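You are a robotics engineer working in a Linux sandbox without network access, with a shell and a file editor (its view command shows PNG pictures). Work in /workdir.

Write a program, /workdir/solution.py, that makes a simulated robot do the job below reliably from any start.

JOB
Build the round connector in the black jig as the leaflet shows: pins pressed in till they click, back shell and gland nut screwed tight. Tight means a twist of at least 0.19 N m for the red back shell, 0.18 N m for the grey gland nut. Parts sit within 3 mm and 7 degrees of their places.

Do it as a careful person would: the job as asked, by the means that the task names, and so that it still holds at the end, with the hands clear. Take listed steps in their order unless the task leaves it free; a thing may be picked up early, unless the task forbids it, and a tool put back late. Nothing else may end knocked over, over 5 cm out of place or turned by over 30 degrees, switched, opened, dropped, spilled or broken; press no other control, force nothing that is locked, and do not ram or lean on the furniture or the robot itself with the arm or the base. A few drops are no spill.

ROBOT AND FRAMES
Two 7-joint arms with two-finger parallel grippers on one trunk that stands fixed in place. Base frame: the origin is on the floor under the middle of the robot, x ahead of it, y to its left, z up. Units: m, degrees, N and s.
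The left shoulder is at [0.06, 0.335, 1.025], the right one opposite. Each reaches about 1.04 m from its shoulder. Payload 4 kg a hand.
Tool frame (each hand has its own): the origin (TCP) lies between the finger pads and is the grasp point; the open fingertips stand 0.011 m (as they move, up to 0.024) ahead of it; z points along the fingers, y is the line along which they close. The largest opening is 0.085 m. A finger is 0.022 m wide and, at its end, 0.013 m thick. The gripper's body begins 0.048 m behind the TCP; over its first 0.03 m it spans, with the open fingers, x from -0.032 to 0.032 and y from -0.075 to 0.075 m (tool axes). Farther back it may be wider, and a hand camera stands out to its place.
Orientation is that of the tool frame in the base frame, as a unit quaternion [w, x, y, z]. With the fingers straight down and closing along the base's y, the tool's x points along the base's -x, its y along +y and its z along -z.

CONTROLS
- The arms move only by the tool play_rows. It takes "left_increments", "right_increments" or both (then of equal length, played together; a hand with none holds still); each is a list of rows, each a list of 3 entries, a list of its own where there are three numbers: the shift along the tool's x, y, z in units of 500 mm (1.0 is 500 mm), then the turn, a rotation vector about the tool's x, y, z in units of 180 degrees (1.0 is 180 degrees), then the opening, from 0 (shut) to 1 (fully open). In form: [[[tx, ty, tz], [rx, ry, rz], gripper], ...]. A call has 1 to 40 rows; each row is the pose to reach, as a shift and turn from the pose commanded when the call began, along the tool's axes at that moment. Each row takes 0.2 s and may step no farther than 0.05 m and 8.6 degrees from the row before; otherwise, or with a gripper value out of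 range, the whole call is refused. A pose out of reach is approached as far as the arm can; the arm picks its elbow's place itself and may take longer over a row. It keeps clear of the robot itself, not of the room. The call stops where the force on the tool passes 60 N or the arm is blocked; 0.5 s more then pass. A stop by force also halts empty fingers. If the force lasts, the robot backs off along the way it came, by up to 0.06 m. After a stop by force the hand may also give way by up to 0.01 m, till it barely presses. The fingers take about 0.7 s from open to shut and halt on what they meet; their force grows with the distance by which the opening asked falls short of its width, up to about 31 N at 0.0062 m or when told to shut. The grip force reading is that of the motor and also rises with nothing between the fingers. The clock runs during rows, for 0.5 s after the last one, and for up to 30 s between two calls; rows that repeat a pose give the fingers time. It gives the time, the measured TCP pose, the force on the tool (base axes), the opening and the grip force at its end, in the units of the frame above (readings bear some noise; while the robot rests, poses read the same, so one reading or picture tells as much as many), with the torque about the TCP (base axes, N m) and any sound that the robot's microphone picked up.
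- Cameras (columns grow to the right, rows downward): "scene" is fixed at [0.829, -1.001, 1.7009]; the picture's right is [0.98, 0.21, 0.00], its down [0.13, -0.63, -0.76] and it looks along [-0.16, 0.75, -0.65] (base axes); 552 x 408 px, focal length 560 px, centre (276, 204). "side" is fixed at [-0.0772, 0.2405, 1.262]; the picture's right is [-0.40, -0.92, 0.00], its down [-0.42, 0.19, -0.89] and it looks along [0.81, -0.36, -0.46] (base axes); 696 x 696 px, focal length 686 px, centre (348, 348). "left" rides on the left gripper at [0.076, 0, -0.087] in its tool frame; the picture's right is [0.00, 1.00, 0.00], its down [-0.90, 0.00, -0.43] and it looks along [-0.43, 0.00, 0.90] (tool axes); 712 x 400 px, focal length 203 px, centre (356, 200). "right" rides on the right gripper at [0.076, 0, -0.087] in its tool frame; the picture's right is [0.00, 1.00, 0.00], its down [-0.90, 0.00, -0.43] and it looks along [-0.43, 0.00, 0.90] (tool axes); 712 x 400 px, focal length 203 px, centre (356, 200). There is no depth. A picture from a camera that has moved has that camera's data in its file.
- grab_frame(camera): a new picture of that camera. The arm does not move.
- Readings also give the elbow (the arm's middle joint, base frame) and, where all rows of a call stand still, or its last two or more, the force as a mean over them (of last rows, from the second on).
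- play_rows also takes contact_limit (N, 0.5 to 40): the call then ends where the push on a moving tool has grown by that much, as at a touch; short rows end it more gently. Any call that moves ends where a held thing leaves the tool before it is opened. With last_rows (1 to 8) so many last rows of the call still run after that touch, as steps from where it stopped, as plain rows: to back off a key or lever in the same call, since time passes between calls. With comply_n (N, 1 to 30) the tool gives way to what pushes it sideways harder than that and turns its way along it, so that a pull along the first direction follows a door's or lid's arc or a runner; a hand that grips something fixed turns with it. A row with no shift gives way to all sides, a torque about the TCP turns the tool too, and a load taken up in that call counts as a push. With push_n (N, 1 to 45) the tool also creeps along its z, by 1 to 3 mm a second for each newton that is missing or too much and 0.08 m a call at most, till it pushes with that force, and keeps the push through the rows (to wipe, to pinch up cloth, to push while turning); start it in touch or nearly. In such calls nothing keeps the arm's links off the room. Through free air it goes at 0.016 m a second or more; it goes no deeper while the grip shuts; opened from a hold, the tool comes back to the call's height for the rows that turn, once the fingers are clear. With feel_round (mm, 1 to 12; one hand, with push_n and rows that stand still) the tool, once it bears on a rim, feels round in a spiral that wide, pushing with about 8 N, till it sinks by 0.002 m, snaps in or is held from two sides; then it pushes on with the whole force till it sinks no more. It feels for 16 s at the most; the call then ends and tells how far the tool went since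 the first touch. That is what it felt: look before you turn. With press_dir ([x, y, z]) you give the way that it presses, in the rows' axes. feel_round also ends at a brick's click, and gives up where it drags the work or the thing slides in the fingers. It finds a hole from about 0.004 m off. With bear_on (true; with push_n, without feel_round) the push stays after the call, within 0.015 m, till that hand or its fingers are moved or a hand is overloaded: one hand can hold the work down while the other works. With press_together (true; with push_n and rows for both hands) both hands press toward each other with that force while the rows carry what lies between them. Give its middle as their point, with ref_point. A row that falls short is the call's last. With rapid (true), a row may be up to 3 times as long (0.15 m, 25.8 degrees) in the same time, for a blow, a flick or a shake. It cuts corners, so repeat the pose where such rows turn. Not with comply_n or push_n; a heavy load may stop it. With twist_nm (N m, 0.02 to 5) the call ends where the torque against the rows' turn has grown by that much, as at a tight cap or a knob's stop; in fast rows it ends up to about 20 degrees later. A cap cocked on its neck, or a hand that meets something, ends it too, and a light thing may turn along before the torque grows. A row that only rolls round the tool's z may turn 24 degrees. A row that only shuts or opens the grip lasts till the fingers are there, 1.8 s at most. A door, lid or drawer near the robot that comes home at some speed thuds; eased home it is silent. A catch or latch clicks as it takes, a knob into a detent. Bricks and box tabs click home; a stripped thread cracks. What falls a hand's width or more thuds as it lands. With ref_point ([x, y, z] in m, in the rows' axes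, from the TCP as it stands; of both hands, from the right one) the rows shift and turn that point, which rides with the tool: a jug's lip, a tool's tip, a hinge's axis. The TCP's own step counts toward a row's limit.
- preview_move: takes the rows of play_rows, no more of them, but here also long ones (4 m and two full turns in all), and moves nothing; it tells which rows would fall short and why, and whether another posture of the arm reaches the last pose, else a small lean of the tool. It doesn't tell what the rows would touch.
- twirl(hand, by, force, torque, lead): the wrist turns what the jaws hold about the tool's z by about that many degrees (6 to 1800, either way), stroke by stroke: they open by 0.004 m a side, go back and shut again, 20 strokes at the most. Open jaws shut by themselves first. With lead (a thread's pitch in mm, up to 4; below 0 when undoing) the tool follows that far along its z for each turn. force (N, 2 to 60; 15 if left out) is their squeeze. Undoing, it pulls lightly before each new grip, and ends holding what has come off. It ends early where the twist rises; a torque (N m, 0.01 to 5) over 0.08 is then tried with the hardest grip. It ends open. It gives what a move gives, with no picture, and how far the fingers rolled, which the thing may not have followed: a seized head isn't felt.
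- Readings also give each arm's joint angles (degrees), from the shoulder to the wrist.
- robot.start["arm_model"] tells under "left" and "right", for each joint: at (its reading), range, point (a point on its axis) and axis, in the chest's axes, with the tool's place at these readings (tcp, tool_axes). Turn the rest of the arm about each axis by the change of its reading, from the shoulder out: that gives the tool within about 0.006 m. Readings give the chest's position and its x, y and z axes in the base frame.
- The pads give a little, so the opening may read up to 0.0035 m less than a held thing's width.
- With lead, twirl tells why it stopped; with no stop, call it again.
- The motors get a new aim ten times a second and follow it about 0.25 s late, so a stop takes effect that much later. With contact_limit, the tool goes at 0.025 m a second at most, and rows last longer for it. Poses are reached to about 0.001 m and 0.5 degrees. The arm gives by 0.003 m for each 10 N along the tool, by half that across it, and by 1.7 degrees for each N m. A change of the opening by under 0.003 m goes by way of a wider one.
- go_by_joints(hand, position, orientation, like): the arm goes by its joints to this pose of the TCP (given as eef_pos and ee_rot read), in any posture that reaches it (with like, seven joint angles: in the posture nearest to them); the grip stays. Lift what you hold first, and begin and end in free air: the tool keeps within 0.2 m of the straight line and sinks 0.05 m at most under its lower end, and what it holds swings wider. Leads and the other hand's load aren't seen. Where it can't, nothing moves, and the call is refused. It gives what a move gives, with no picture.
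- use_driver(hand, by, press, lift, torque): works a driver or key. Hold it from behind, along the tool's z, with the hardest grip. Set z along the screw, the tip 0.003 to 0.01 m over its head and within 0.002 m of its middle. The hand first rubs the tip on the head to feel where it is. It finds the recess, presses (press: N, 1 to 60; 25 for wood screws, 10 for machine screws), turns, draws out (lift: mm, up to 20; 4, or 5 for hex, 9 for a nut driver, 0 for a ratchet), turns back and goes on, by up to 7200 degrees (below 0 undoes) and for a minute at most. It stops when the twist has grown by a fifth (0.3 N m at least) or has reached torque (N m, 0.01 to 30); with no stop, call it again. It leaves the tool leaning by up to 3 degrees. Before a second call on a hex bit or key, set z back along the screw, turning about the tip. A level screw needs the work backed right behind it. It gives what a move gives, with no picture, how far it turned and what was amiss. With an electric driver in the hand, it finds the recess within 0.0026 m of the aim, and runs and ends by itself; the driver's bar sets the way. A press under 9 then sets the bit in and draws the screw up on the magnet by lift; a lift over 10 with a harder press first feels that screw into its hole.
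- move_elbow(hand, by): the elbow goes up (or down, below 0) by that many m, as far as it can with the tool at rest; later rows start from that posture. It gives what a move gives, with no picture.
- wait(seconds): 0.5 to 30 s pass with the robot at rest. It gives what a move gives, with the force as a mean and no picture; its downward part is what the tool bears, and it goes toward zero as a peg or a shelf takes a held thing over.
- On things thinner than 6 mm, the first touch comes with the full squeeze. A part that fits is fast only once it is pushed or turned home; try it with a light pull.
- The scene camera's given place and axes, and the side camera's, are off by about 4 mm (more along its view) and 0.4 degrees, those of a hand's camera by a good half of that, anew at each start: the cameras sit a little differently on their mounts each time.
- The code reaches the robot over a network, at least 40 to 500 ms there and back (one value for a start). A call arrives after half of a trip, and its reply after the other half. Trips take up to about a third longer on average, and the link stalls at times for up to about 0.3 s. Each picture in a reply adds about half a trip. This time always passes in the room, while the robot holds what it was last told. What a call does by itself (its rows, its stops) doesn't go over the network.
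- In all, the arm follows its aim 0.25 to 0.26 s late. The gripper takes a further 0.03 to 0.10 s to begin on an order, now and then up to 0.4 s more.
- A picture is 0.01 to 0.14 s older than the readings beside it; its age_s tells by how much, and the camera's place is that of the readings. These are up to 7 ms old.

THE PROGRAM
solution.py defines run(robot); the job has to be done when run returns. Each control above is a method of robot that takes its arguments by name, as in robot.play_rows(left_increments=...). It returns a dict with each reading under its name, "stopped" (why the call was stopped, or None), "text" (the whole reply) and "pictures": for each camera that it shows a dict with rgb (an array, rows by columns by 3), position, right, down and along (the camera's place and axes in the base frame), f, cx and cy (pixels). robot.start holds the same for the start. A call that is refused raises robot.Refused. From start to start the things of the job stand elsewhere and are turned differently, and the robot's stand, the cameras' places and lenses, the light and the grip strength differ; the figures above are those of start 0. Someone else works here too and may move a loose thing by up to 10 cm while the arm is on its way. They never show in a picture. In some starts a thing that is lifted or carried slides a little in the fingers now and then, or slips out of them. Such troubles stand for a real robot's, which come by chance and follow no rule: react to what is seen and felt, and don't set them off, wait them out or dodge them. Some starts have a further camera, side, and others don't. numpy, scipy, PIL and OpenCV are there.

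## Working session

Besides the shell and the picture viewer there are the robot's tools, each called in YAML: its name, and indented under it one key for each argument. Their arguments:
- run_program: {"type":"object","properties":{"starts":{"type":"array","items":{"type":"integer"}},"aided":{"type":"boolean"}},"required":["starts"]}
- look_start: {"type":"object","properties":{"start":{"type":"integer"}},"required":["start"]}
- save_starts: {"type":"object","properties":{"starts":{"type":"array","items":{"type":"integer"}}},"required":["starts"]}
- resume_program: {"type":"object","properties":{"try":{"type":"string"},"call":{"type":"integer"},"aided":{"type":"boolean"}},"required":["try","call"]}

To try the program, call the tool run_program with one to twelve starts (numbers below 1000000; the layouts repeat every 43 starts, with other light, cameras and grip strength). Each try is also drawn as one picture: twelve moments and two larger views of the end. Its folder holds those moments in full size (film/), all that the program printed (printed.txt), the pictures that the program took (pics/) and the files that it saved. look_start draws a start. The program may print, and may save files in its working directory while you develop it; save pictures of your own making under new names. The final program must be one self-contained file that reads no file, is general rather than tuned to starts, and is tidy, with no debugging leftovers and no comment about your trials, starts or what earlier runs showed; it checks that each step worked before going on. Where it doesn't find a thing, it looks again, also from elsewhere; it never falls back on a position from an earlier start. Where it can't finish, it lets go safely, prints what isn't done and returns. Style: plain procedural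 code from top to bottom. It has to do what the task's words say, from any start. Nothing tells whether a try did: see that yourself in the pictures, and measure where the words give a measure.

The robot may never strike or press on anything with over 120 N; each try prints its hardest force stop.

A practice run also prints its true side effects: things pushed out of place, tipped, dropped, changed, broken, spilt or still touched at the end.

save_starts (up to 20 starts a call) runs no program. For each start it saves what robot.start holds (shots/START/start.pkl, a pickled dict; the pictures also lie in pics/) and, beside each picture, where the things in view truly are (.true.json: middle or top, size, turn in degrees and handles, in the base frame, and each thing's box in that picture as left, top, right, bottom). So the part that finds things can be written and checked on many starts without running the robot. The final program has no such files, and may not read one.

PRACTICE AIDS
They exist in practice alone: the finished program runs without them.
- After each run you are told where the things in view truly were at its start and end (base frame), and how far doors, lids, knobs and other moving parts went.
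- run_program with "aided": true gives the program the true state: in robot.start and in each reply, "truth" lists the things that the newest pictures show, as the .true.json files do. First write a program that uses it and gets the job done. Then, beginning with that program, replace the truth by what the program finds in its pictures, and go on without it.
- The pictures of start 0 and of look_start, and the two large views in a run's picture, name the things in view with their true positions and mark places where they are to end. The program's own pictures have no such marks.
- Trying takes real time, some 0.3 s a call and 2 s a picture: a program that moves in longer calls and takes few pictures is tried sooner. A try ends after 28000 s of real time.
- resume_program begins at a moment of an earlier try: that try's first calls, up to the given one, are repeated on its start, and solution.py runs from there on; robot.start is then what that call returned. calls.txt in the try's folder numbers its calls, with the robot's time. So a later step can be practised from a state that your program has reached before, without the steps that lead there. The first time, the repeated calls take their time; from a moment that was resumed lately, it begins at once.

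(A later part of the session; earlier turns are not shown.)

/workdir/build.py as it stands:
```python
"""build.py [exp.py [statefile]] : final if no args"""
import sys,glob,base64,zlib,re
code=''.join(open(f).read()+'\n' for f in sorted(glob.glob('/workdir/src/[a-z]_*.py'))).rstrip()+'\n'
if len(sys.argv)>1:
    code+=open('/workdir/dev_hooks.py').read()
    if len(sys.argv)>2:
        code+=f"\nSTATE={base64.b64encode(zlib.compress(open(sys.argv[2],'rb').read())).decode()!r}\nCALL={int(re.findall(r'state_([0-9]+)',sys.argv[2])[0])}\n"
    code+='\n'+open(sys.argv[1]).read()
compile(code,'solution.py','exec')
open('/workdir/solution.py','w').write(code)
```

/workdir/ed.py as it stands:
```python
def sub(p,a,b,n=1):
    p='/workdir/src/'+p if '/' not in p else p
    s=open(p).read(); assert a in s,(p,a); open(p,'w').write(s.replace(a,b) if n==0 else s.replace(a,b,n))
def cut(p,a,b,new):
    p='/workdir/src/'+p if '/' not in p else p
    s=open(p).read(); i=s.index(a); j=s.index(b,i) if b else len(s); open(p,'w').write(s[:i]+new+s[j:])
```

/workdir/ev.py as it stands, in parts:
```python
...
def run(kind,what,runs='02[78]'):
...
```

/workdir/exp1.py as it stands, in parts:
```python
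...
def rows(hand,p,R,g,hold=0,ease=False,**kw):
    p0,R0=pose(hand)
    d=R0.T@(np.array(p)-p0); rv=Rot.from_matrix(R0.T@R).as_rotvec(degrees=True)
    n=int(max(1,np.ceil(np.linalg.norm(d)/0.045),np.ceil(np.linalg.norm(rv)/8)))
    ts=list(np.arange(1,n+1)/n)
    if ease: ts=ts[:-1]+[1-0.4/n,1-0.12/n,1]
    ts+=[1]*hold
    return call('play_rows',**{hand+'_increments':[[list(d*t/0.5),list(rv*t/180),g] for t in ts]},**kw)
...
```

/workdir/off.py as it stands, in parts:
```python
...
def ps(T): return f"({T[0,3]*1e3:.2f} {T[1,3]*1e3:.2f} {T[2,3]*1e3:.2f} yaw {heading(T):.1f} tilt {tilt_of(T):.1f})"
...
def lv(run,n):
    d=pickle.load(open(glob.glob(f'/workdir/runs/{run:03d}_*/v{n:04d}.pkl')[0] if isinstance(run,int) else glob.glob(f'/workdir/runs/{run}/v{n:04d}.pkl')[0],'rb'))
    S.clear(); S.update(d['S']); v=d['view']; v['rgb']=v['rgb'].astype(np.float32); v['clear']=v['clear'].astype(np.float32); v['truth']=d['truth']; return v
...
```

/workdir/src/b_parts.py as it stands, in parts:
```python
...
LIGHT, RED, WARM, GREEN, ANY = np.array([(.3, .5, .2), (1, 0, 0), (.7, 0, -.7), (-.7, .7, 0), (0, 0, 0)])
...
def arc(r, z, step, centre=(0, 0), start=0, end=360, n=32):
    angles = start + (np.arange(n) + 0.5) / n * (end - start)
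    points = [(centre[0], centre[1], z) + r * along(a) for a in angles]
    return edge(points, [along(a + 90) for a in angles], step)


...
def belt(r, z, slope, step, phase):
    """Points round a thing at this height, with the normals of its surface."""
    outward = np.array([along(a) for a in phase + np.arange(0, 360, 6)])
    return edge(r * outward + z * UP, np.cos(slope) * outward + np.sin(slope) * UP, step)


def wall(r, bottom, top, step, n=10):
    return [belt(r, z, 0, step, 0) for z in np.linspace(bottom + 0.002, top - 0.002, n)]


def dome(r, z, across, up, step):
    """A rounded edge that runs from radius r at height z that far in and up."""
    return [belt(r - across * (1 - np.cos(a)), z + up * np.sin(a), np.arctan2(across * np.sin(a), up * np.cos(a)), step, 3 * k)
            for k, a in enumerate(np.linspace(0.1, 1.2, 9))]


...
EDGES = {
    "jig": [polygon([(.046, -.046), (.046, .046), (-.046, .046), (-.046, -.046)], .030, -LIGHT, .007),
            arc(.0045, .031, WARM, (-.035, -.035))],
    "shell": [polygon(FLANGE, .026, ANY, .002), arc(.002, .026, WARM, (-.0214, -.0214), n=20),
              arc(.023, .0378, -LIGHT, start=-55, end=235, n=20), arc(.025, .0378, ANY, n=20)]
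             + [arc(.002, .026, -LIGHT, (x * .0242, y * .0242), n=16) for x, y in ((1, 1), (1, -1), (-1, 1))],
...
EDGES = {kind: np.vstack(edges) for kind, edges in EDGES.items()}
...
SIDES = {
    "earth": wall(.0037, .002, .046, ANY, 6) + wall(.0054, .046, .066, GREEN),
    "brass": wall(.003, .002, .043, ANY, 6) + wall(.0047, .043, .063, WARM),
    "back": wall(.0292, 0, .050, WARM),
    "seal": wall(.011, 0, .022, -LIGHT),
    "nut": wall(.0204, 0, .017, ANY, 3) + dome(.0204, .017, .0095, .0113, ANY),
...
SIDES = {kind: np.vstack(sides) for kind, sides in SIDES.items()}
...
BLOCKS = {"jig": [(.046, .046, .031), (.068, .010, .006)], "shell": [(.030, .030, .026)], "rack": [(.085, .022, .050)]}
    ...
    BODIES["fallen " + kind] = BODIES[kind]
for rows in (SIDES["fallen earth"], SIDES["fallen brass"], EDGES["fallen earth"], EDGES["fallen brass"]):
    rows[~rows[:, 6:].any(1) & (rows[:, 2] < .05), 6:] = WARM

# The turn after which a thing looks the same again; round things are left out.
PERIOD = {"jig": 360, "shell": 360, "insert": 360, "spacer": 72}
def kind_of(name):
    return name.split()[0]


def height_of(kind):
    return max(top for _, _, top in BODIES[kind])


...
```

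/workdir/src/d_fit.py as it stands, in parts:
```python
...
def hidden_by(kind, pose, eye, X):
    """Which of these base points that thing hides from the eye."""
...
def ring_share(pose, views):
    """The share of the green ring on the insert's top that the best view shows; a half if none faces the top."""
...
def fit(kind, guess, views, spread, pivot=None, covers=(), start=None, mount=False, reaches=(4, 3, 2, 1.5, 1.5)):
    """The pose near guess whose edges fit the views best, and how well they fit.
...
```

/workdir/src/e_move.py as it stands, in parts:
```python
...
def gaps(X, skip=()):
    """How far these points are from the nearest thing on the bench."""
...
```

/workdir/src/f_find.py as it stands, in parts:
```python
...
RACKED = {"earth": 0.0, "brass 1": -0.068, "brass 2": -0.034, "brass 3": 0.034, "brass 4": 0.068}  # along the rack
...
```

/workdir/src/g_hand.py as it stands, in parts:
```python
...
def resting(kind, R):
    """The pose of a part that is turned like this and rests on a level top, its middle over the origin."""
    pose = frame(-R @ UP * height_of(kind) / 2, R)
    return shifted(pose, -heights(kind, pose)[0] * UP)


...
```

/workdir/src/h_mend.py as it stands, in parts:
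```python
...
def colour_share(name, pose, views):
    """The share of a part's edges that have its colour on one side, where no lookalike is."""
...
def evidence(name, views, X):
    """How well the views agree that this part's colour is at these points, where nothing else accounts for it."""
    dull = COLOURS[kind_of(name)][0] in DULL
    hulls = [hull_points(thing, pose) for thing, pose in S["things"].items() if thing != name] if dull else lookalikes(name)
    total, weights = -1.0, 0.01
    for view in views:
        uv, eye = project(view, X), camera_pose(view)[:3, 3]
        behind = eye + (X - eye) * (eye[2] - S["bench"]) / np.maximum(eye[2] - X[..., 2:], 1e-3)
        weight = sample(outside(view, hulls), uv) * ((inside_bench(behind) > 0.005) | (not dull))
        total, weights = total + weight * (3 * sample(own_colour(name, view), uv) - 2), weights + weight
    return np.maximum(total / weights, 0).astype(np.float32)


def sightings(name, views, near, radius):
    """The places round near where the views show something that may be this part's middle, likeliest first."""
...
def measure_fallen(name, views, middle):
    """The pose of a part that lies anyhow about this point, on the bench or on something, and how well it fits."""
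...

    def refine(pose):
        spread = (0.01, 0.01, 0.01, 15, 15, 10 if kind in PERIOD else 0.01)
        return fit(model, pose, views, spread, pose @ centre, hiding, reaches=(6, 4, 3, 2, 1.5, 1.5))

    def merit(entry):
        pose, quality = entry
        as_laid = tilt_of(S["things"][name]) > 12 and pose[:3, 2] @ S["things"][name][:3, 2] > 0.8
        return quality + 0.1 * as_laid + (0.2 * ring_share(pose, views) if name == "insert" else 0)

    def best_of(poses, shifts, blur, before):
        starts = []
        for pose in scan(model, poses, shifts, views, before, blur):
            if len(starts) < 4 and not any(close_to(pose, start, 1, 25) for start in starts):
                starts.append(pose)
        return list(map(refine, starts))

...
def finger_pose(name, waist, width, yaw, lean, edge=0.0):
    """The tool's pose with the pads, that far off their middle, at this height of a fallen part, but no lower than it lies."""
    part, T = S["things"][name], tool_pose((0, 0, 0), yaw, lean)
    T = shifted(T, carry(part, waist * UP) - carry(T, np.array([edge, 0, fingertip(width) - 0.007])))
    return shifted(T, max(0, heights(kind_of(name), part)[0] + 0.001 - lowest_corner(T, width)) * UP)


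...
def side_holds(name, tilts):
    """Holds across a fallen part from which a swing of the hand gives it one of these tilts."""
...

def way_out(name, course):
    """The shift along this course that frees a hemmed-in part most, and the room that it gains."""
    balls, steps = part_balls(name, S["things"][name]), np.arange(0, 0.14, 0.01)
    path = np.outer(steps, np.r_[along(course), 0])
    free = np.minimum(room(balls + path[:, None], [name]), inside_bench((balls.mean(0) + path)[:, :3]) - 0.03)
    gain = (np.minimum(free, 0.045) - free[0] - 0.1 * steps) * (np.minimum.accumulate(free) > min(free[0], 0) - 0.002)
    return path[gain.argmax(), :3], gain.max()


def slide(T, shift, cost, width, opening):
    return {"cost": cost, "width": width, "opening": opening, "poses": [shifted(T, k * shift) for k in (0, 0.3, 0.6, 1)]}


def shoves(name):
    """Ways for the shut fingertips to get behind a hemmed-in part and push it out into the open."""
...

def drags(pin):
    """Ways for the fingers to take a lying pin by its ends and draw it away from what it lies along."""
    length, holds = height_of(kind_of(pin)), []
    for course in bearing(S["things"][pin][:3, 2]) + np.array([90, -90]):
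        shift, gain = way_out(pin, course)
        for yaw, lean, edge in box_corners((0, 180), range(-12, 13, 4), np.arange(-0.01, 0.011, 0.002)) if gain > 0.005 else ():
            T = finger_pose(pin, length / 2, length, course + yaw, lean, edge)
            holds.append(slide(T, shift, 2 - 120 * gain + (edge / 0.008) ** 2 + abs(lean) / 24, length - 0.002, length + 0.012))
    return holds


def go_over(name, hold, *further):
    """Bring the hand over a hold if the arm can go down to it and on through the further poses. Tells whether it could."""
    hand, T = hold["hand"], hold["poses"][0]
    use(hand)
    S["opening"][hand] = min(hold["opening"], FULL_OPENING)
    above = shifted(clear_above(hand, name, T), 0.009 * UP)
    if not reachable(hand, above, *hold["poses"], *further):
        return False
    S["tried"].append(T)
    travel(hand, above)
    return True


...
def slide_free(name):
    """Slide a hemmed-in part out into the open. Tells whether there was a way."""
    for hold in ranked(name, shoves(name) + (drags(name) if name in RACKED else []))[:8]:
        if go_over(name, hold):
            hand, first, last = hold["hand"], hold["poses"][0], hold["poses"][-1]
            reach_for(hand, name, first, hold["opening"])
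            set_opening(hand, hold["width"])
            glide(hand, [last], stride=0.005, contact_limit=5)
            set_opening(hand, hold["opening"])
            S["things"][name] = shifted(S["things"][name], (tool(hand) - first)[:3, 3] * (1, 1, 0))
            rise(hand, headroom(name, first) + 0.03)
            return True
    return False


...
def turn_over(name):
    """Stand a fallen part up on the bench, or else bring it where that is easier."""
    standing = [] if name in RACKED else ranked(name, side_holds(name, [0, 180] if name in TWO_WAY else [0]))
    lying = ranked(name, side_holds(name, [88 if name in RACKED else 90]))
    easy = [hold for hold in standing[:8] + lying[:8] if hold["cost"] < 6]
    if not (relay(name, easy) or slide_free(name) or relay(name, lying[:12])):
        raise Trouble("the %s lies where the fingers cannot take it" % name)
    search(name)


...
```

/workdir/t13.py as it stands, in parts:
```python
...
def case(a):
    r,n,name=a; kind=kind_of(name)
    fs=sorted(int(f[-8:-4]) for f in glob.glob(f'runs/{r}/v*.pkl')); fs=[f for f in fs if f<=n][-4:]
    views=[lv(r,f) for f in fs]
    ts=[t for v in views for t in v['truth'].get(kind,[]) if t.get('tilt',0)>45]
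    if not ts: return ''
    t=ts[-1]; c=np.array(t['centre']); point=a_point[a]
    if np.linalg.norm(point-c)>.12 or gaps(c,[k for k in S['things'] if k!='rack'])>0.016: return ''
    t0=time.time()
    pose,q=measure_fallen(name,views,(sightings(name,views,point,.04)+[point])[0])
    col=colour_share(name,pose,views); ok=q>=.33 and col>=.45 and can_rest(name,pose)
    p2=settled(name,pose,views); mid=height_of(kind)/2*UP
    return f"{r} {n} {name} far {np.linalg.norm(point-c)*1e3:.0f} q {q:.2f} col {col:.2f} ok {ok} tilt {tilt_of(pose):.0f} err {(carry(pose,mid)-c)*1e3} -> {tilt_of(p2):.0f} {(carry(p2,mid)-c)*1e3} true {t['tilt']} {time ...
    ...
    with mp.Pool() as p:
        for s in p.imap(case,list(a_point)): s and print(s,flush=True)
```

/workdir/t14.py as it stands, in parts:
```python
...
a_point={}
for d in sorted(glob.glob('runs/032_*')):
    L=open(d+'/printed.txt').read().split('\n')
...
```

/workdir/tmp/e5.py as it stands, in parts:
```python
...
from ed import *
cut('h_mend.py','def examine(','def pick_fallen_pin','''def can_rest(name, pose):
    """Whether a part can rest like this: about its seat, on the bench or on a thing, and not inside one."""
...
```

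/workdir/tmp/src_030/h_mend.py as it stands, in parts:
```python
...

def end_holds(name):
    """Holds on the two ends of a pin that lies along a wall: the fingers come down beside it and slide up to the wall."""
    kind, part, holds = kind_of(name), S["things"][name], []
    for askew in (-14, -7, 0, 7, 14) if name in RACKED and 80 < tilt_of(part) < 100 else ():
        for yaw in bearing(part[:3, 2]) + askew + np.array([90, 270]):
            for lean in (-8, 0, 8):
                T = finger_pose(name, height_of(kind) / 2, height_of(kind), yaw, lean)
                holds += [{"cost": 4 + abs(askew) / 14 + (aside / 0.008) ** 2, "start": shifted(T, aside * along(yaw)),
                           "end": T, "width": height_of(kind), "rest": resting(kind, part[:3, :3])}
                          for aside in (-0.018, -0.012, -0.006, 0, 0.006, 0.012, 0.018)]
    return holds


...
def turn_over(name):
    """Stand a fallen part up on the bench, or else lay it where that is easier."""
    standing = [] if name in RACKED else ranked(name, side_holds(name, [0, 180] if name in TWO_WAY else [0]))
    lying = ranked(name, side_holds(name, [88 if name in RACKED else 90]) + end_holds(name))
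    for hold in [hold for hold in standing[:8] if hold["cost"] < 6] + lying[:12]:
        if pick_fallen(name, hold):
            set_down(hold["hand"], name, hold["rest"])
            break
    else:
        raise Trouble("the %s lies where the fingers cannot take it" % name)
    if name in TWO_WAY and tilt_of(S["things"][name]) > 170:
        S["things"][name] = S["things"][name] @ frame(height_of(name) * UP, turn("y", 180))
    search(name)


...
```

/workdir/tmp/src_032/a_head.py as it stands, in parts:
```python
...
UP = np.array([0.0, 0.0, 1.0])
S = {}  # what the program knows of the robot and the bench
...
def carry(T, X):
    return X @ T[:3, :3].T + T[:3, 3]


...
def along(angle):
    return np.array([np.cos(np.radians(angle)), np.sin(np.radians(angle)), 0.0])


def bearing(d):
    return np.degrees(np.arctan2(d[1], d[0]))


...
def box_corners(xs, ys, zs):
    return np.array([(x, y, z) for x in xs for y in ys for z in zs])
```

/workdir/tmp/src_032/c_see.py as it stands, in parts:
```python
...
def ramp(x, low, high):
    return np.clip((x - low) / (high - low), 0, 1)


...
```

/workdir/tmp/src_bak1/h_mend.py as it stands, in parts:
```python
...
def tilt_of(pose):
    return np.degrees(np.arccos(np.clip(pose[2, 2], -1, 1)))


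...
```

View /workdir/tmp/a.png

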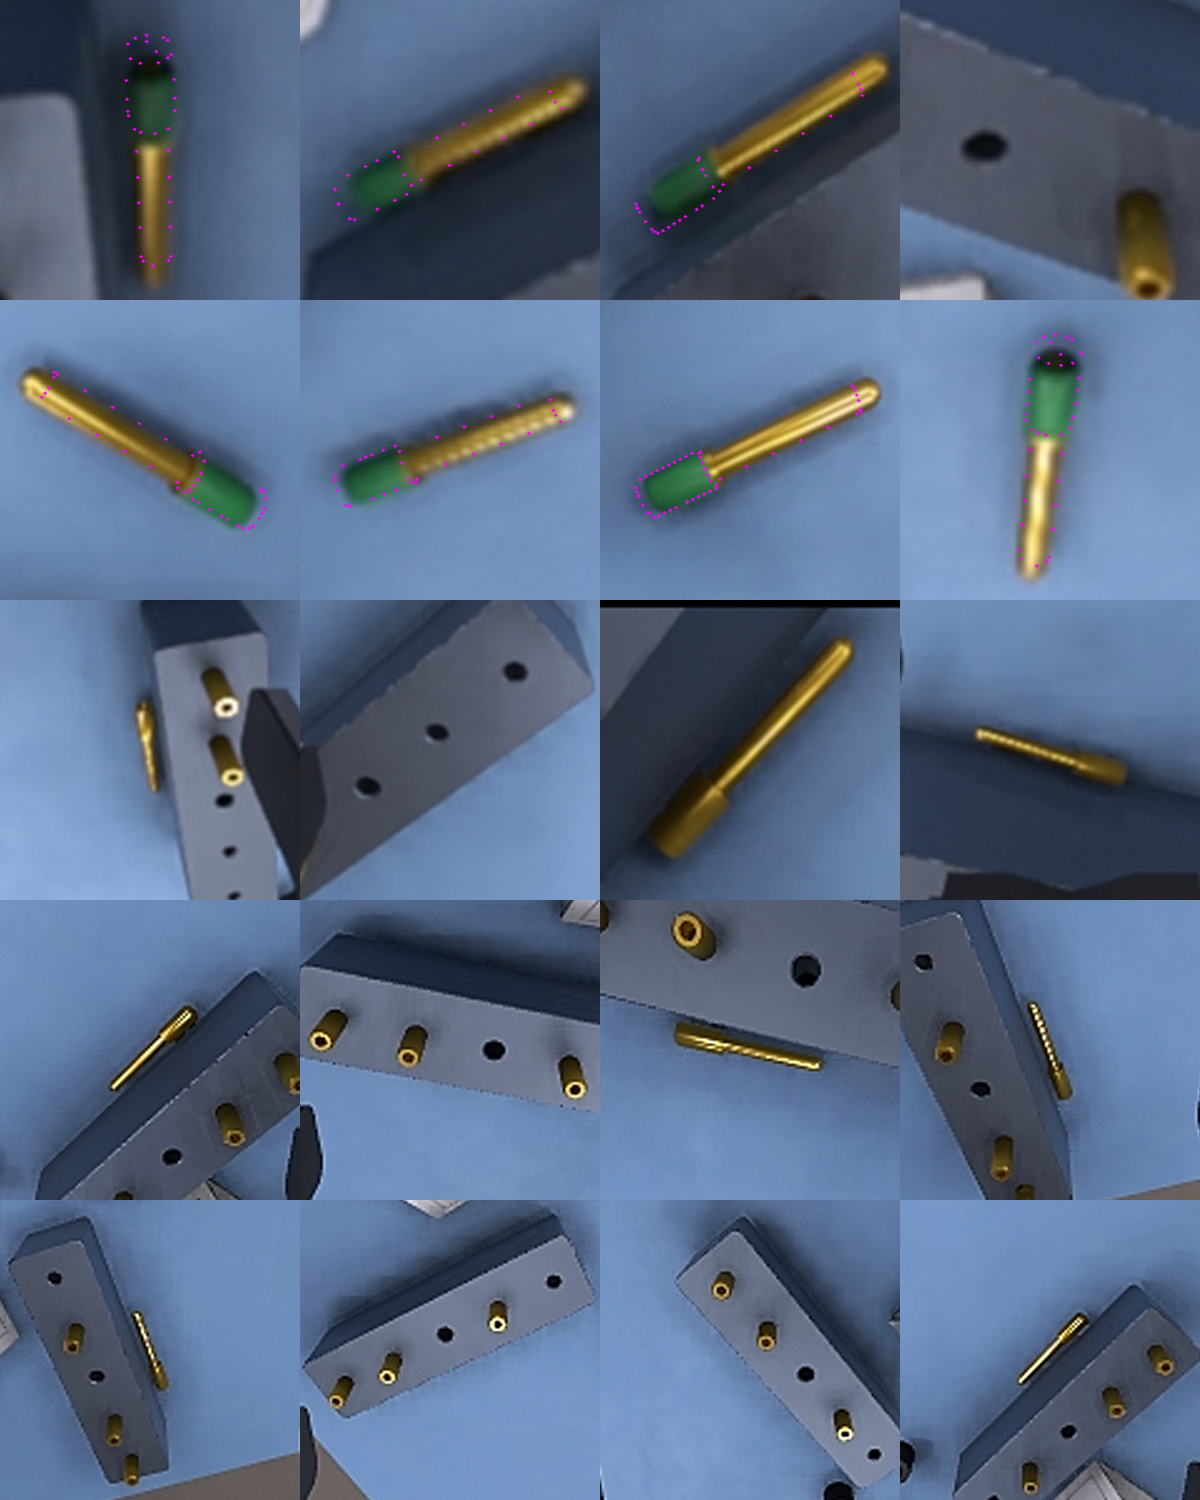

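```bash
cd /workdir && cat > t.py <<'EOF'
from ev import *
for k in ('insert','earth','brass','back','seal','nut'):
    for w in ('look_for','held','seated'):
        if not(w=='seated' and k in('earth','brass')): run(k,w,'027')
EOF
python t.py > tmp/before.txt & python - <<'EOF'
import time; time.sleep(3)
from ed import *
sub('b_parts.py','''    return [belt(r, z, 0, step, 0) for z in np.linspace(bottom + 0.002, top - 0.002, n)]''','''    return [belt(r, z, 0, step, 3 * k) for k, z in enumerate(np.linspace(bottom + 0.002, top - 0.002, n))]''')
sub('b_parts.py','np.arctan2(across * np.sin(a), up * np.cos(a))','np.arctan(across * np.tan(a) / up)')
sub('b_parts.py','''for rows in (SIDES["fallen earth"], SIDES["fallen brass"], EDGES["fallen earth"], EDGES["fallen brass"]):
    rows[~rows[:, 6:].any(1) & (rows[:, 2] < .05), 6:] = WARM
''','''
# A fallen pin shows its whole length and its round tip against the bench.
EDGES["fallen earth"] = np.vstack([arc(.0052, .0655, ANY, n=24), arc(.0054, .049, ANY, n=20)])
EDGES["fallen brass"] = np.vstack([arc(.0044, .063, WARM, n=24), arc(.0023, .063, -RED, n=12), arc(.0047, .043, ANY, n=20)])
SIDES["fallen earth"] = np.vstack(wall(.0037, .002, .046, WARM, 14) + wall(.0054, .047, .066, GREEN)
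                                  + dome(.0037, .0037, .0037, -.0037, WARM))
SIDES["fallen brass"] = np.vstack(wall(.003, .002, .043, WARM, 14) + wall(.0047, .043, .063, WARM)
                                  + dome(.003, .003, .003, -.003, WARM))
''')
sub('h_mend.py','''        total, weights = total + weight''','''        for thing in ("rack", "jig"):
            weight = weight * ~hidden_by(thing, S["things"][thing], eye, X.reshape(-1, 3)).reshape(weight.shape)
        total, weights = total + weight''')
cut('h_mend.py','def drags(pin):','def go_over','''def drags(name):
    """Ways for the fingers to pinch a pin lightly by its ends and draw it away from what it lies along."""
    across = bearing(S["things"][name][:3, 2]) + np.array([90, -90])
    shift, gain = max((way_out(name, course) for course in across), key=lambda way: way[1])
    return [slide(hold["poses"][0], shift, hold["cost"] - 120 * gain, hold["width"] - 0.002, hold["opening"])
            for hold in end_holds(name) if gain > 0.005]


''')
sub('h_mend.py','def way_out(name, course):','''def end_holds(name):
    """Holds on the two ends of a lying pin."""
    part, length = S["things"][name], height_of(kind_of(name))
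    if name not in RACKED or abs(tilt_of(part) - 90) > 10:
        return []
    return [{"cost": 2 + (edge / 0.0055) ** 4 + abs(lean) / 8, "width": length, "opening": length + 0.012,
             "poses": [finger_pose(name, length / 2, length, bearing(part[:3, 2]) + yaw, lean, edge)],
             "rest": resting(kind_of(name), part[:3, :3])}
            for yaw, lean, edge in box_corners((90, -90), range(-12, 13, 4), np.arange(-0.009, 0.01, 0.001))]


def way_out(name, course):''')
sub('h_mend.py','shoves(name) + (drags(name) if name in RACKED else [])','shoves(name) + drags(name)')
sub('h_mend.py','''side_holds(name, [88 if name in RACKED else 90]))''','''side_holds(name, [88 if name in RACKED else 90]) + end_holds(name))''')
s=open('t13.py').read()
s=s.replace("runs/032_*","runs/033_*").replace(" or gaps(c,[k for k in S['things'] if k!='rack'])>0.016","").replace("list(a_point))","[a for a in a_point if a[0][-2:]=='38' or a[1] in (214,98,130,154,97,165)])")
open('t14.py','w').write(s)
EOF
wait; python t.py > tmp/after.txt; paste -d'\n' tmp/before.txt tmp/after.txt; time OMP_NUM_THREADS=1 OPENBLAS_NUM_THREADS=1 python t14.py
```

```text
  insert look_for  n 20 rms 0.62 max [0.97 1.07 1.08] z -0.26±0.08 q mean 0.81 min [0.73 0.73 0.74]
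  insert look_for  n 20 rms 0.62 max [0.97 1.07 1.08] z -0.26±0.08 q mean 0.81 min [0.73 0.73 0.74]
  insert held      n 26 rms 0.55 max [0.77 0.81 1.2 ] z -0.26±0.33 q mean 0.77 min [0.69 0.7  0.72]
  insert held      n 26 rms 0.55 max [0.77 0.81 1.2 ] z -0.26±0.33 q mean 0.77 min [0.69 0.7  0.72]
  insert seated    n 12 rms 0.51 max [0.66 0.68 1.15] z -0.20±0.14 q mean 0.83 min [0.76 0.78 0.8 ]
  insert seated    n 12 rms 0.51 max [0.66 0.68 1.15] z -0.20±0.14 q mean 0.83 min [0.76 0.78 0.8 ]
  earth  look_for  n 17 rms 0.85 max [1.08 1.4  1.99] z -0.25±0.09 q mean 0.69 min [0.53 0.61 0.61]
  earth  look_for  n 17 rms 0.84 max [1.06 1.4  1.98] z -0.25±0.09 q mean 0.69 min [0.54 0.6  0.63]
  earth  held      n 26 rms 0.72 max [1.2  1.3  1.66] z -0.37±0.35 q mean 0.69 min [0.52 0.54 0.55]
  earth  held      n 26 rms 0.71 max [1.19 1.3  1.66] z -0.37±0.35 q mean 0.69 min [0.52 0.53 0.58]
  brass  look_for  n 68 rms 0.48 max [0.73 0.89 0.98] z 0.24±0.08 q mean 0.85 min [0.67 0.71 0.71]
  brass  look_for  n 68 rms 0.48 max [0.73 0.92 0.97] z 0.24±0.08 q mean 0.85 min [0.67 0.7  0.71]
  brass  held      n 96 rms 0.63 max [1.15 1.18 1.2 ] z -0.33±0.37 q mean 0.74 min [0.44 0.44 0.47]
  brass  held      n 96 rms 0.63 max [1.15 1.19 1.2 ] z -0.33±0.37 q mean 0.75 min [0.44 0.45 0.48]
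  back   look_for  n 21 rms 1.10 max [1.88 1.93 3.44] z -0.25±0.08 q mean 0.76 min [0.66 0.72 0.73]
  back   look_for  n 21 rms 1.10 max [1.89 1.93 3.44] z -0.25±0.08 q mean 0.76 min [0.66 0.72 0.72]
  back   held      n 33 rms 0.78 max [1.19 2.32 2.35] z -0.21±0.93 q mean 0.62 min [0.33 0.39 0.52]
  back   held      n 33 rms 0.78 max [1.11 2.32 2.44] z -0.16±0.87 q mean 0.62 min [0.28 0.33 0.53]
  back   seated    n 12 rms 0.53 max [0.68 0.71 0.87] z -0.11±0.15 q mean 0.70 min [0.64 0.65 0.67]
  back   seated    n 12 rms 0.53 max [0.67 0.7  0.87] z -0.11±0.15 q mean 0.71 min [0.64 0.65 0.67]
  seal   look_for  n 14 rms 0.55 max [0.68 0.77 0.93] z -0.24±0.08 q mean 0.91 min [0.79 0.84 0.86]
  seal   look_for  n 14 rms 0.55 max [0.67 0.78 0.94] z -0.24±0.08 q mean 0.91 min [0.8  0.84 0.86]
  seal   held      n 26 rms 0.59 max [0.93 0.97 0.98] z -0.59±0.35 q mean 0.66 min [0.43 0.45 0.52]
  seal   held      n 26 rms 0.59 max [0.93 0.97 0.98] z -0.59±0.35 q mean 0.66 min [0.43 0.45 0.52]
  seal   seated    n 12 rms 0.50 max [0.63 0.66 0.69] z -0.24±0.12 q mean 0.67 min [0.52 0.58 0.62]
  seal   seated    n 12 rms 0.50 max [0.63 0.63 0.65] z -0.24±0.12 q mean 0.67 min [0.54 0.55 0.6 ]
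  nut    look_for  n 18 rms 0.86 max [1.02 1.23 2.22] z -0.00±0.08 q mean 0.81 min [0.7  0.72 0.72]
  nut    look_for  n 18 rms 0.86 max [1.02 1.22 2.23] z -0.00±0.08 q mean 0.82 min [0.71 0.73 0.75]
  nut    held      n 30 rms 0.87 max [1.23 1.37 1.48] z -0.01±0.54 q mean 0.80 min [0.58 0.62 0.76]
  nut    held      n 30 rms 0.87 max [1.23 1.37 1.53] z -0.02±0.47 q mean 0.80 min [0.58 0.63 0.76]
  nut    seated    n 12 rms 0.52 max [0.69 0.79 0.81] z 0.22±0.12 q mean 0.84 min [0.66 0.73 0.79]
  nut    seated    n 12 rms 0.52 max [0.71 0.8  0.84] z 0.23±0.12 q mean 0.84 min [0.66 0.73 0.78]
033_start1 165 brass 1 far 93 q 0.75 col 0.98 ok True tilt 88 err [ 0.38 -0.57  1.68] -> 88 [ 0.06 -0.59  0.1 ] true 87 16s
033_start15 214 brass 1 far 94 q 0.87 col 0.00 ok False tilt 0 err [10.61 31.51 34.38] -> 0 [10.61 31.51 34.38] true 87 16s
033_start22 98 earth far 95 q 0.67 col 0.91 ok True tilt 90 err [-0.25  0.42  0.85] -> 88 [-0.2  0.1 -0.6] true 88 17s
033_start22 130 earth far 26 q 0.64 col 0.84 ok True tilt 90 err [-0.03  0.06  0.86] -> 88 [-0.34  0.15 -0.6 ] true 88 18s
033_start22 154 earth far 1 q 0.78 col 0.87 ok True tilt 89 err [-0.78  0.39  1.17] -> 88 [-0.97  0.59 -0.6 ] true 88 18s
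033_start38 91 earth far 96 q 0.69 col 0.92 ok True tilt 87 err [-0.04 -0.4   0.33] -> 88 [-0.13 -0.41 -0.4 ] true 88 19s
033_start38 121 earth far 2 q 0.67 col 0.92 ok True tilt 90 err [ 0.38 -0.51  0.75] -> 88 [ 0.18 -0.52 -0.4 ] true 88 17s
033_start38 145 earth far 5 q 0.62 col 0.93 ok True tilt 90 err [ 0.39 -0.25  0.82] -> 88 [ 0.18 -0.53 -0.4 ] true 88 18s
033_start38 171 earth far 19 q 0.68 col 0.89 ok True tilt 89 err [-0.67  0.1   0.73] -> 88 [-0.82  0.38 -0.4 ] true 88 16s
033_start38 200 earth far 1 q 0.77 col 0.91 ok True tilt 88 err [ 0.26 -0.98  0.89] -> 88 [ 0.19 -0.62 -0.4 ] true 88 17s
033_start38 234 earth far 1 q 0.78 col 0.94 ok True tilt 88 err [-0.13 -0.11  1.15] -> 88 [-0.3   0.07 -0.4 ] true 88 16s
033_start38 302 brass 1 far 95 q 0.73 col 0.89 ok True tilt 89 err [ 0.19 -0.61  0.75] -> 88 [ 0.05 -0.62  0.  ] true 87 17s
033_start38 322 brass 1 far 1 q 0.64 col 0.94 ok True tilt 88 err [ 0.7  -0.7   0.79] -> 88 [ 0.75 -0.34  0.03] true 87 19s
033_start38 347 brass 1 far 2 q 0.69 col 0.93 ok True tilt 88 err [ 0.25 -0.48  1.09] -> 88 [ 0.32 -0.29  0.03] true 87 15s
033_start38 407 brass 2 far 92 q 0.65 col 0.97 ok True tilt 85 err [ 0.92 -0.93  0.8 ] -> 88 [ 0.83 -0.75  0.  ] true 87 17s
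033_start38 435 brass 2 far 44 q 0.55 col 0.90 ok True tilt 88 err [-0.57 -0.37  1.28] -> 88 [-0.25 -0.01  0.01] true 87 17s
033_start38 497 brass 2 far 44 q 0.55 col 0.92 ok True tilt 88 err [ 0.01 -0.69  2.6 ] -> 88 [0.45 0.02 0.  ] true 87 16s
real	2m32.516s
user	4m22.915s
sys	0m1.729s
```

```bash
cd /workdir && python - <<'EOF'
from ed import *
cut('h_mend.py','''    def refine(pose):''','''    def best_of(''','''    def refine(pose):
        spread = (0.01, 0.01, 0.01, 15, 15, 10 if kind in PERIOD else 0.01)
        pose, quality = fit(model, pose, views, spread, pose @ centre, hiding, reaches=(6, 4, 3, 2, 1.5, 1.5))
        return pose, quality * (0.3 + 0.7 * ramp(colour_share(name, pose, views), 0.15, 0.45))

    def merit(entry):
        pose, quality = entry
        as_laid = tilt_of(S["things"][name]) > 12 and pose[:3, 2] @ S["things"][name][:3, 2] > 0.8
        return quality + 0.1 * as_laid + (0.2 * ring_share(pose, views) if name == "insert" else 0)

''')
EOF
cat > t.py <<'EOF'
from off import *
for r,n,name,rad in (('033_start15',214,'brass 1',.04),('033_start15',222,'brass 1',.28)):
    kind=kind_of(name)
    fs=sorted(int(f[-8:-4]) for f in glob.glob(f'runs/{r}/v*.pkl')); fs=[f for f in fs if f<=n][-4:]
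    views=[lv(r,f) for f in fs]; point=carry(S['things'][name],.0315*UP); t=time.time()
    P=sightings(name,views,point,rad); print(point,np.array(P)*1e3,time.time()-t)
    if n==214:
        pose,q=measure_fallen(name,views,(P+[point])[0]); print(ps(pose),q)
EOF
python t.py
```

```text
[0.47 0.07 0.83] [[442.29  92.47 748.14]] 0.4795265197753906
(472.05 61.95 747.25 yaw 133.4 tilt 92.5) 0.6410973945779896
[0.47 0.07 0.83] [[438.31  96.39 748.45]] 30.386194705963135
```

```bash
cd /workdir && python - <<'EOF'
from ed import *
sub('h_mend.py','''            weight = weight * ~hidden_by(thing, S["things"][thing], eye, X.reshape(-1, 3)).reshape(weight.shape)
''','''            low = (X[..., 2] < S["bench"] + BLOCKS[thing][0][2]) & (weight > 0)
            weight[low] *= ~hidden_by(thing, S["things"][thing], eye, X[low])
''')
EOF
python t.py && python build.py chaos_wedge2.py
```

```text
[0.47 0.07 0.83] [[442.29  92.47 748.14]] 0.37070155143737793
(472.05 61.95 747.25 yaw 133.4 tilt 92.5) 0.6410973945779896
[0.47 0.07 0.83] [[438.31  96.39 748.45]] 9.808183431625366
```

run_program:
  starts: [15,38,22,1]
  aided: true

```text
start 15: the program ran to its end; ended at 800 s after 338 calls; force stops 0; side effects: none; picture: runs/034_start15/film.png
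truly, at the start (base frame, m): flanged shell middle [0.417, 0.009, 0.759], turned -143.0 degrees; orange insert middle [0.508, -0.158, 0.753], turned 157.0 degrees; white pin spacer middle [0.598, -0.213, 0.746], turned -24.0 degrees; black rubber seal middle [0.523, -0.026, 0.751], turned 110.0 degrees; yellow clamp ring middle [0.701, -0.175, 0.746], turned 57.0 degrees; green earth pin middle [0.484, 0.092, 0.777], turned -46.0 degrees; brass pin middle [0.437, 0.141, 0.778], turned -46.0 degrees; brass pin middle [0.46, 0.116, 0.778], turned -46.0 degrees; brass pin middle [0.508, 0.067, 0.778], turned -46.0 degrees; brass pin middle [0.531, 0.043, 0.778], turned -46.0 degrees; red back shell middle [0.941, -0.158, 0.778], turned 159.0 degrees; grey gland nut middle [0.669, -0.29, 0.753], turned -164.0 degrees; pin rack middle [0.484, 0.092, 0.765], turned -46.0 degrees; leaflet middle [0.755, 0.041, 0.873], turned -43.0 degrees; door lever middle [0.538, 0.625, 1.021], turned to -0.0 degrees (shut 0.0, open 40.0)
truly, at the end (base frame, m): flanged shell middle [0.608, -0.099, 0.763], turned -45.0 degrees; orange insert middle [0.609, -0.097, 0.783], turned -46.0 degrees; white pin spacer middle [0.598, -0.213, 0.746], turned -24.0 degrees; black rubber seal middle [0.523, -0.026, 0.751], turned 110.0 degrees; yellow clamp ring middle [0.701, -0.175, 0.746], turned 57.0 degrees; green earth pin middle [0.618, -0.088, 0.783], turned 112.0 degrees; brass pin middle [0.437, 0.141, 0.778], turned -46.0 degrees; brass pin middle [0.46, 0.116, 0.778], turned -46.0 degrees; brass pin middle [0.594, -0.1, 0.785], turned -50.0 degrees; brass pin middle [0.602, -0.085, 0.785], turned -59.0 degrees; red back shell middle [0.941, -0.158, 0.778], turned 159.0 degrees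; grey gland nut middle [0.669, -0.29, 0.753], turned -164.0 degrees; door middle [0.334, 0.829, 0.999], turned to 0.0 degrees (shut 0.0, open 100.0); door lever middle [0.538, 0.625, 1.021], turned to -0.0 degrees (shut 0.0, open 40.0)
truly, parts that move: door lever turns from 0 (shut) to 40 (open) degrees: -0 at the start, -0 to -0 on the way, -0 at the end; door turns from 0 (shut) to 100 (open) degrees: 0 at the start, 0 to 0 on the way, 0 at the end
s {'push': "{'push_n': 8} z839.6"} [-2.1, -1.2, 7.5] w 0.0
The connector is built.
==============================================================================================================================================================================================================================================================================================================================================================================================================================================================================================================================================================================================================================================================================================================================================================================================================================================================================================================================================================================================================================================================================================================================================================================================================================================================================================================================================================================================================================================================================================================================================================================================================================================================================================================================================================================================================================================================================================================================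================================================================================================================================================================================================================================================================================================================================================================================================================================================================================================================================================================== built 5 t 799.6

start 38: the program ran to its end; ended at 989 s after 398 calls; force stops 0; side effects: none; picture: runs/034_start38/film.png
truly, at the start (base frame, m): flanged shell middle [0.456, 0.131, 0.759], turned 20.0 degrees; orange insert middle [0.374, 0.235, 0.753], turned 145.0 degrees; white pin spacer middle [0.855, -0.196, 0.746], turned -140.0 degrees; black rubber seal middle [0.764, -0.208, 0.751], turned 90.0 degrees; yellow clamp ring middle [0.785, 0.017, 0.746], turned 148.0 degrees; green earth pin middle [0.585, 0.221, 0.777], turned -77.0 degrees; brass pin middle [0.569, 0.288, 0.778], turned -77.0 degrees; brass pin middle [0.577, 0.254, 0.778], turned -77.0 degrees; brass pin middle [0.592, 0.188, 0.778], turned -77.0 degrees; brass pin middle [0.6, 0.155, 0.778], turned -77.0 degrees; red back shell middle [0.832, -0.051, 0.778], turned -116.0 degrees; grey gland nut middle [0.709, -0.103, 0.753], turned -87.0 degrees; pin rack middle [0.585, 0.221, 0.765], turned -77.0 degrees
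truly, at the end (base frame, m): flanged shell middle [0.679, 0.042, 0.763], turned -45.0 degrees; orange insert middle [0.68, 0.043, 0.783], turned -48.0 degrees; white pin spacer middle [0.855, -0.196, 0.746], turned -140.0 degrees; black rubber seal middle [0.764, -0.208, 0.751], turned 90.0 degrees; yellow clamp ring middle [0.785, 0.017, 0.746], turned 148.0 degrees; green earth pin middle [0.69, 0.052, 0.783], turned 164.0 degrees; brass pin middle [0.569, 0.287, 0.778], turned -77.0 degrees; brass pin middle [0.577, 0.254, 0.778], turned -77.0 degrees; brass pin middle [0.665, 0.041, 0.785], turned -153.0 degrees; brass pin middle [0.673, 0.055, 0.785], turned 139.0 degrees; red back shell middle [0.832, -0.051, 0.778], turned -116.0 degrees; grey gland nut middle [0.709, -0.103, 0.753], turned -87.0 degrees; door middle [0.404, 0.97, 0.999], turned to 0.0 degrees (shut 0.0, open 100.0)
truly, parts that move: door turns from 0 (shut) to 100 (open) degrees: 0 at the start, 0 to 0 on the way, 0 at the end
{'push': "{'push_n': 8} z839.9"} [-3.6, 0.3, 8.4] w 0.0001
The connector is built.
========================================================================================================================================================================================================================================================================================================================================================================================================================================================================================================================================================================================================================================================================================================================================================================================================================================================================================================================================================================================================================================================================================================================================================================================================================================================================================================================================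======================================================================================================================================================================================================================================================================================================================================================================================================================================================================================================================================================================================================================================================================================================================================================================================================================================================================================================================================================================================================================================================================================================================================================== built 5 t 989.0

start 22: the program ran to its end; ended at 938 s after 386 calls; force stops 0; side effects: none; picture: runs/034_start22/film.png
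truly, at the start (base frame, m): flanged shell middle [0.529, -0.176, 0.759], turned -27.0 degrees; orange insert middle [0.409, -0.015, 0.753], turned 0.0 degrees; white pin spacer middle [0.925, -0.196, 0.746], turned 11.0 degrees; black rubber seal middle [0.492, -0.048, 0.751], turned 121.0 degrees; yellow clamp ring middle [0.738, -0.086, 0.746], turned 54.0 degrees; green earth pin middle [0.548, 0.037, 0.777], turned -58.0 degrees; brass pin middle [0.512, 0.095, 0.778], turned -58.0 degrees; brass pin middle [0.53, 0.066, 0.778], turned -58.0 degrees; brass pin middle [0.566, 0.008, 0.778], turned -58.0 degrees; brass pin middle [0.584, -0.021, 0.778], turned -58.0 degrees; red back shell middle [0.769, -0.279, 0.778], turned -84.0 degrees; grey gland nut middle [0.643, -0.267, 0.753], turned 149.0 degrees; pin rack middle [0.548, 0.037, 0.765], turned -58.0 degrees
truly, at the end (base frame, m): flanged shell middle [0.644, -0.134, 0.763], turned -45.0 degrees; orange insert middle [0.645, -0.133, 0.783], turned -46.0 degrees; white pin spacer middle [0.925, -0.196, 0.746], turned 11.0 degrees; black rubber seal middle [0.492, -0.048, 0.751], turned 121.0 degrees; yellow clamp ring middle [0.738, -0.086, 0.746], turned 54.0 degrees; green earth pin middle [0.654, -0.124, 0.783], turned 126.0 degrees; brass pin middle [0.512, 0.095, 0.778], turned -58.0 degrees; brass pin middle [0.53, 0.066, 0.778], turned -58.0 degrees; brass pin middle [0.629, -0.136, 0.785], turned 176.0 degrees; brass pin middle [0.637, -0.121, 0.785], turned 57.0 degrees; red back shell middle [0.769, -0.279, 0.778], turned -84.0 degrees; grey gland nut middle [0.643, -0.267, 0.753], turned 149.0 degrees; door middle [0.369, 0.793, 0.999], turned to 0.0 degrees (shut 0.0, open 100.0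); door lever middle [0.573, 0.589, 1.021], turned to -0.0 degrees (shut 0.0, open 40.0)
truly, parts that move: door turns from 0 (shut) to 100 (open) degrees: 0 at the start, 0 to 0 on the way, 0 at the end; door lever turns from 0 (shut) to 40 (open) degrees: -0 at the start, -0 to -0 on the way, -0 at the end
s {'push': "{'push_n': 8} z839.7"} [-1.6, -0.3, 8.2] w 0.0
The connector is built.
==================================================================================================================================================================================================================================================================================================================================================================================================================================================================================================================================================================================================================================================================================================================================================================================================================================================================================================================================================================================================================================================================================================================================================================================================================================================================================================================================================================================================================================================================================================================================================================================================================================================================================================================================================================================================================================================================================================================================================================================================================================================================================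============================================================================================================================================================================================================================================================================================================================================================================================================== built 5 t 937.5

start 1: the program ran to its end; ended at 908 s after 343 calls; force stops 0; side effects: none; picture: runs/034_start1/film.png
truly, at the start (base frame, m): flanged shell middle [0.464, 0.068, 0.759], turned -1.0 degrees; orange insert middle [0.397, 0.149, 0.753], turned 161.0 degrees; white pin spacer middle [0.787, -0.242, 0.746], turned -32.0 degrees; black rubber seal middle [0.658, 0.052, 0.751], turned -175.0 degrees; yellow clamp ring middle [0.432, -0.023, 0.746], turned 88.0 degrees; green earth pin middle [0.558, 0.154, 0.777], turned -43.0 degrees; brass pin middle [0.509, 0.2, 0.778], turned -43.0 degrees; brass pin middle [0.534, 0.177, 0.778], turned -43.0 degrees; brass pin middle [0.583, 0.131, 0.778], turned -43.0 degrees; brass pin middle [0.608, 0.108, 0.778], turned -43.0 degrees; red back shell middle [0.895, -0.147, 0.778], turned 23.0 degrees; grey gland nut middle [0.703, 0.005, 0.753], turned -44.0 degrees; pin rack middle [0.558, 0.154, 0.765], turned -43.0 degrees; leaflet middle [0.816, 0.157, 0.873], turned -48.0 degrees; door lever middle [0.538, 0.695, 1.021], turned to -0.0 degrees (shut 0.0, open 40.0)
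truly, at the end (base frame, m): flanged shell middle [0.608, -0.029, 0.763], turned -45.0 degrees; orange insert middle [0.609, -0.028, 0.783], turned -46.0 degrees; white pin spacer middle [0.787, -0.242, 0.746], turned -32.0 degrees; black rubber seal middle [0.658, 0.052, 0.751], turned -175.0 degrees; yellow clamp ring middle [0.432, -0.023, 0.746], turned 88.0 degrees; green earth pin middle [0.618, -0.019, 0.783], turned 114.0 degrees; brass pin middle [0.509, 0.2, 0.778], turned -43.0 degrees; brass pin middle [0.534, 0.177, 0.778], turned -43.0 degrees; brass pin middle [0.594, -0.031, 0.785], turned 148.0 degrees; brass pin middle [0.602, -0.016, 0.785], turned 107.0 degrees; red back shell middle [0.895, -0.147, 0.778], turned 23.0 degrees; grey gland nut middle [0.703, 0.005, 0.753], turned -44.0 degrees; door lever middle [0.538, 0.695, 1.021], turned to -0.0 degrees (shut 0.0, open 40.0); door middle [0.334, 0.899, 0.999], turned to 0.0 degrees (shut 0.0, open 100.0)
truly, parts that move: door lever turns from 0 (shut) to 40 (open) degrees: -0 at the start, -0 to -0 on the way, -0 at the end; door turns from 0 (shut) to 100 (open) degrees: 0 at the start, 0 to 0 on the way, 0 at the end
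{'push': "{'push_n': 8} z839.5"} [-1.7, 1.4, 7.9] w 0.0001
The connector is built.
=============================================================================================================================================================================================================================================================================================================================================================================================================================================================================================================================================================================================================================================================================================================================================================================================================================================================================================================================================================================================================================================================================================================================================================================================================================================================================================================================================================================================================================================================================================================================================================================================================================================================================================================================================================================================================================================================================================================================================================================================================================================================================================================================================================================================================================================================================================================================================================================================================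=================================================================================== built 5 t 907.9
```

```bash
cd /workdir && ls && wc -l src/*.py && cat build.py && cat exp.py && cat odd.sh pins.sh
```

```text
brief.sh
build.py
cal0.py
chaos.py
chaos_loose.py
chaos_pins.py
chaos_wedge.py
chaos_wedge2.py
data.py
dev_hooks.py
dims.py
ed.py
ev.py
exp.py
exp1.py
exp2.py
exp3.py
exp4.py
exp5.py
exp6.py
fallen.py
heldset.py
lib0.py
meas.py
odd.sh
off.py
pics
pins.sh
rect.py
runs
sheet.py
shots
show.sh
solution.py
src
start0
t.py
t10.py
t11.py
t12.py
t13.py
t14.py
t15.py
t2.py
t3.py
t4.py
t5.py
t6.py
t7.py
t8.py
t9.py
tmp
  104 src/a_head.py
  151 src/b_parts.py
  201 src/c_see.py
  186 src/d_fit.py
  322 src/e_move.py
  155 src/f_find.py
  278 src/g_hand.py
  424 src/h_mend.py
  236 src/i_job.py
 2057 total
"""build.py [exp.py [statefile]] : final if no args"""
import sys,glob,base64,zlib,re
code=''.join(open(f).read()+'\n' for f in sorted(glob.glob('/workdir/src/[a-z]_*.py'))).rstrip()+'\n'
if len(sys.argv)>1:
    code+=open('/workdir/dev_hooks.py').read()
    if len(sys.argv)>2:
        code+=f"\nSTATE={base64.b64encode(zlib.compress(open(sys.argv[2],'rb').read())).decode()!r}\nCALL={int(re.findall(r'state_([0-9]+)',sys.argv[2])[0])}\n"
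    code+='\n'+open(sys.argv[1]).read()
compile(code,'solution.py','exec')
open('/workdir/solution.py','w').write(code)
_run = run
def run(robot):
    try: _run(robot)
    except Exception: traceback.print_exc(file=__import__('sys').stdout)
    pad()
#!/bin/bash
for d in runs/$1_*; do echo "=== $d $(tail -1 $d/printed.txt | sed 's/=*//')"; grep "Trying\|UNWOUND\|FOUND\|feel_round\|preview\|\] fallen\|set_down\|thud\|Traceback\|'pop\|crack\|DROP\|pick_fallen\|PUSHED\|No view\|Stopped\|parked" $d/printed.txt | sed -e "s/; the commanded pose is now the measured one//; s/stopped in row [0-9]* ([a-z]* hand): //; s/{'stopped': //" | cut -c1-${2:-150}; done
for d in runs/$1_*; do echo == $d; grep "fallen \(earth\|brass\)\|FOUND \(earth\|brass\)\|PUSHED\|DROP\|Trying\|Stopped\|set_down\|Traceback\|Error\|No view" $d/printed.txt | grep -v "forced drop\|pick_fallen.*False\|\] fallen.*colour 0.[89]" | sed 's/ dyaw.*//; s/ \[[ 0-9.-]*\]$//; s/ [0-9]*s\]/]/' | cut -c1-130; done
```

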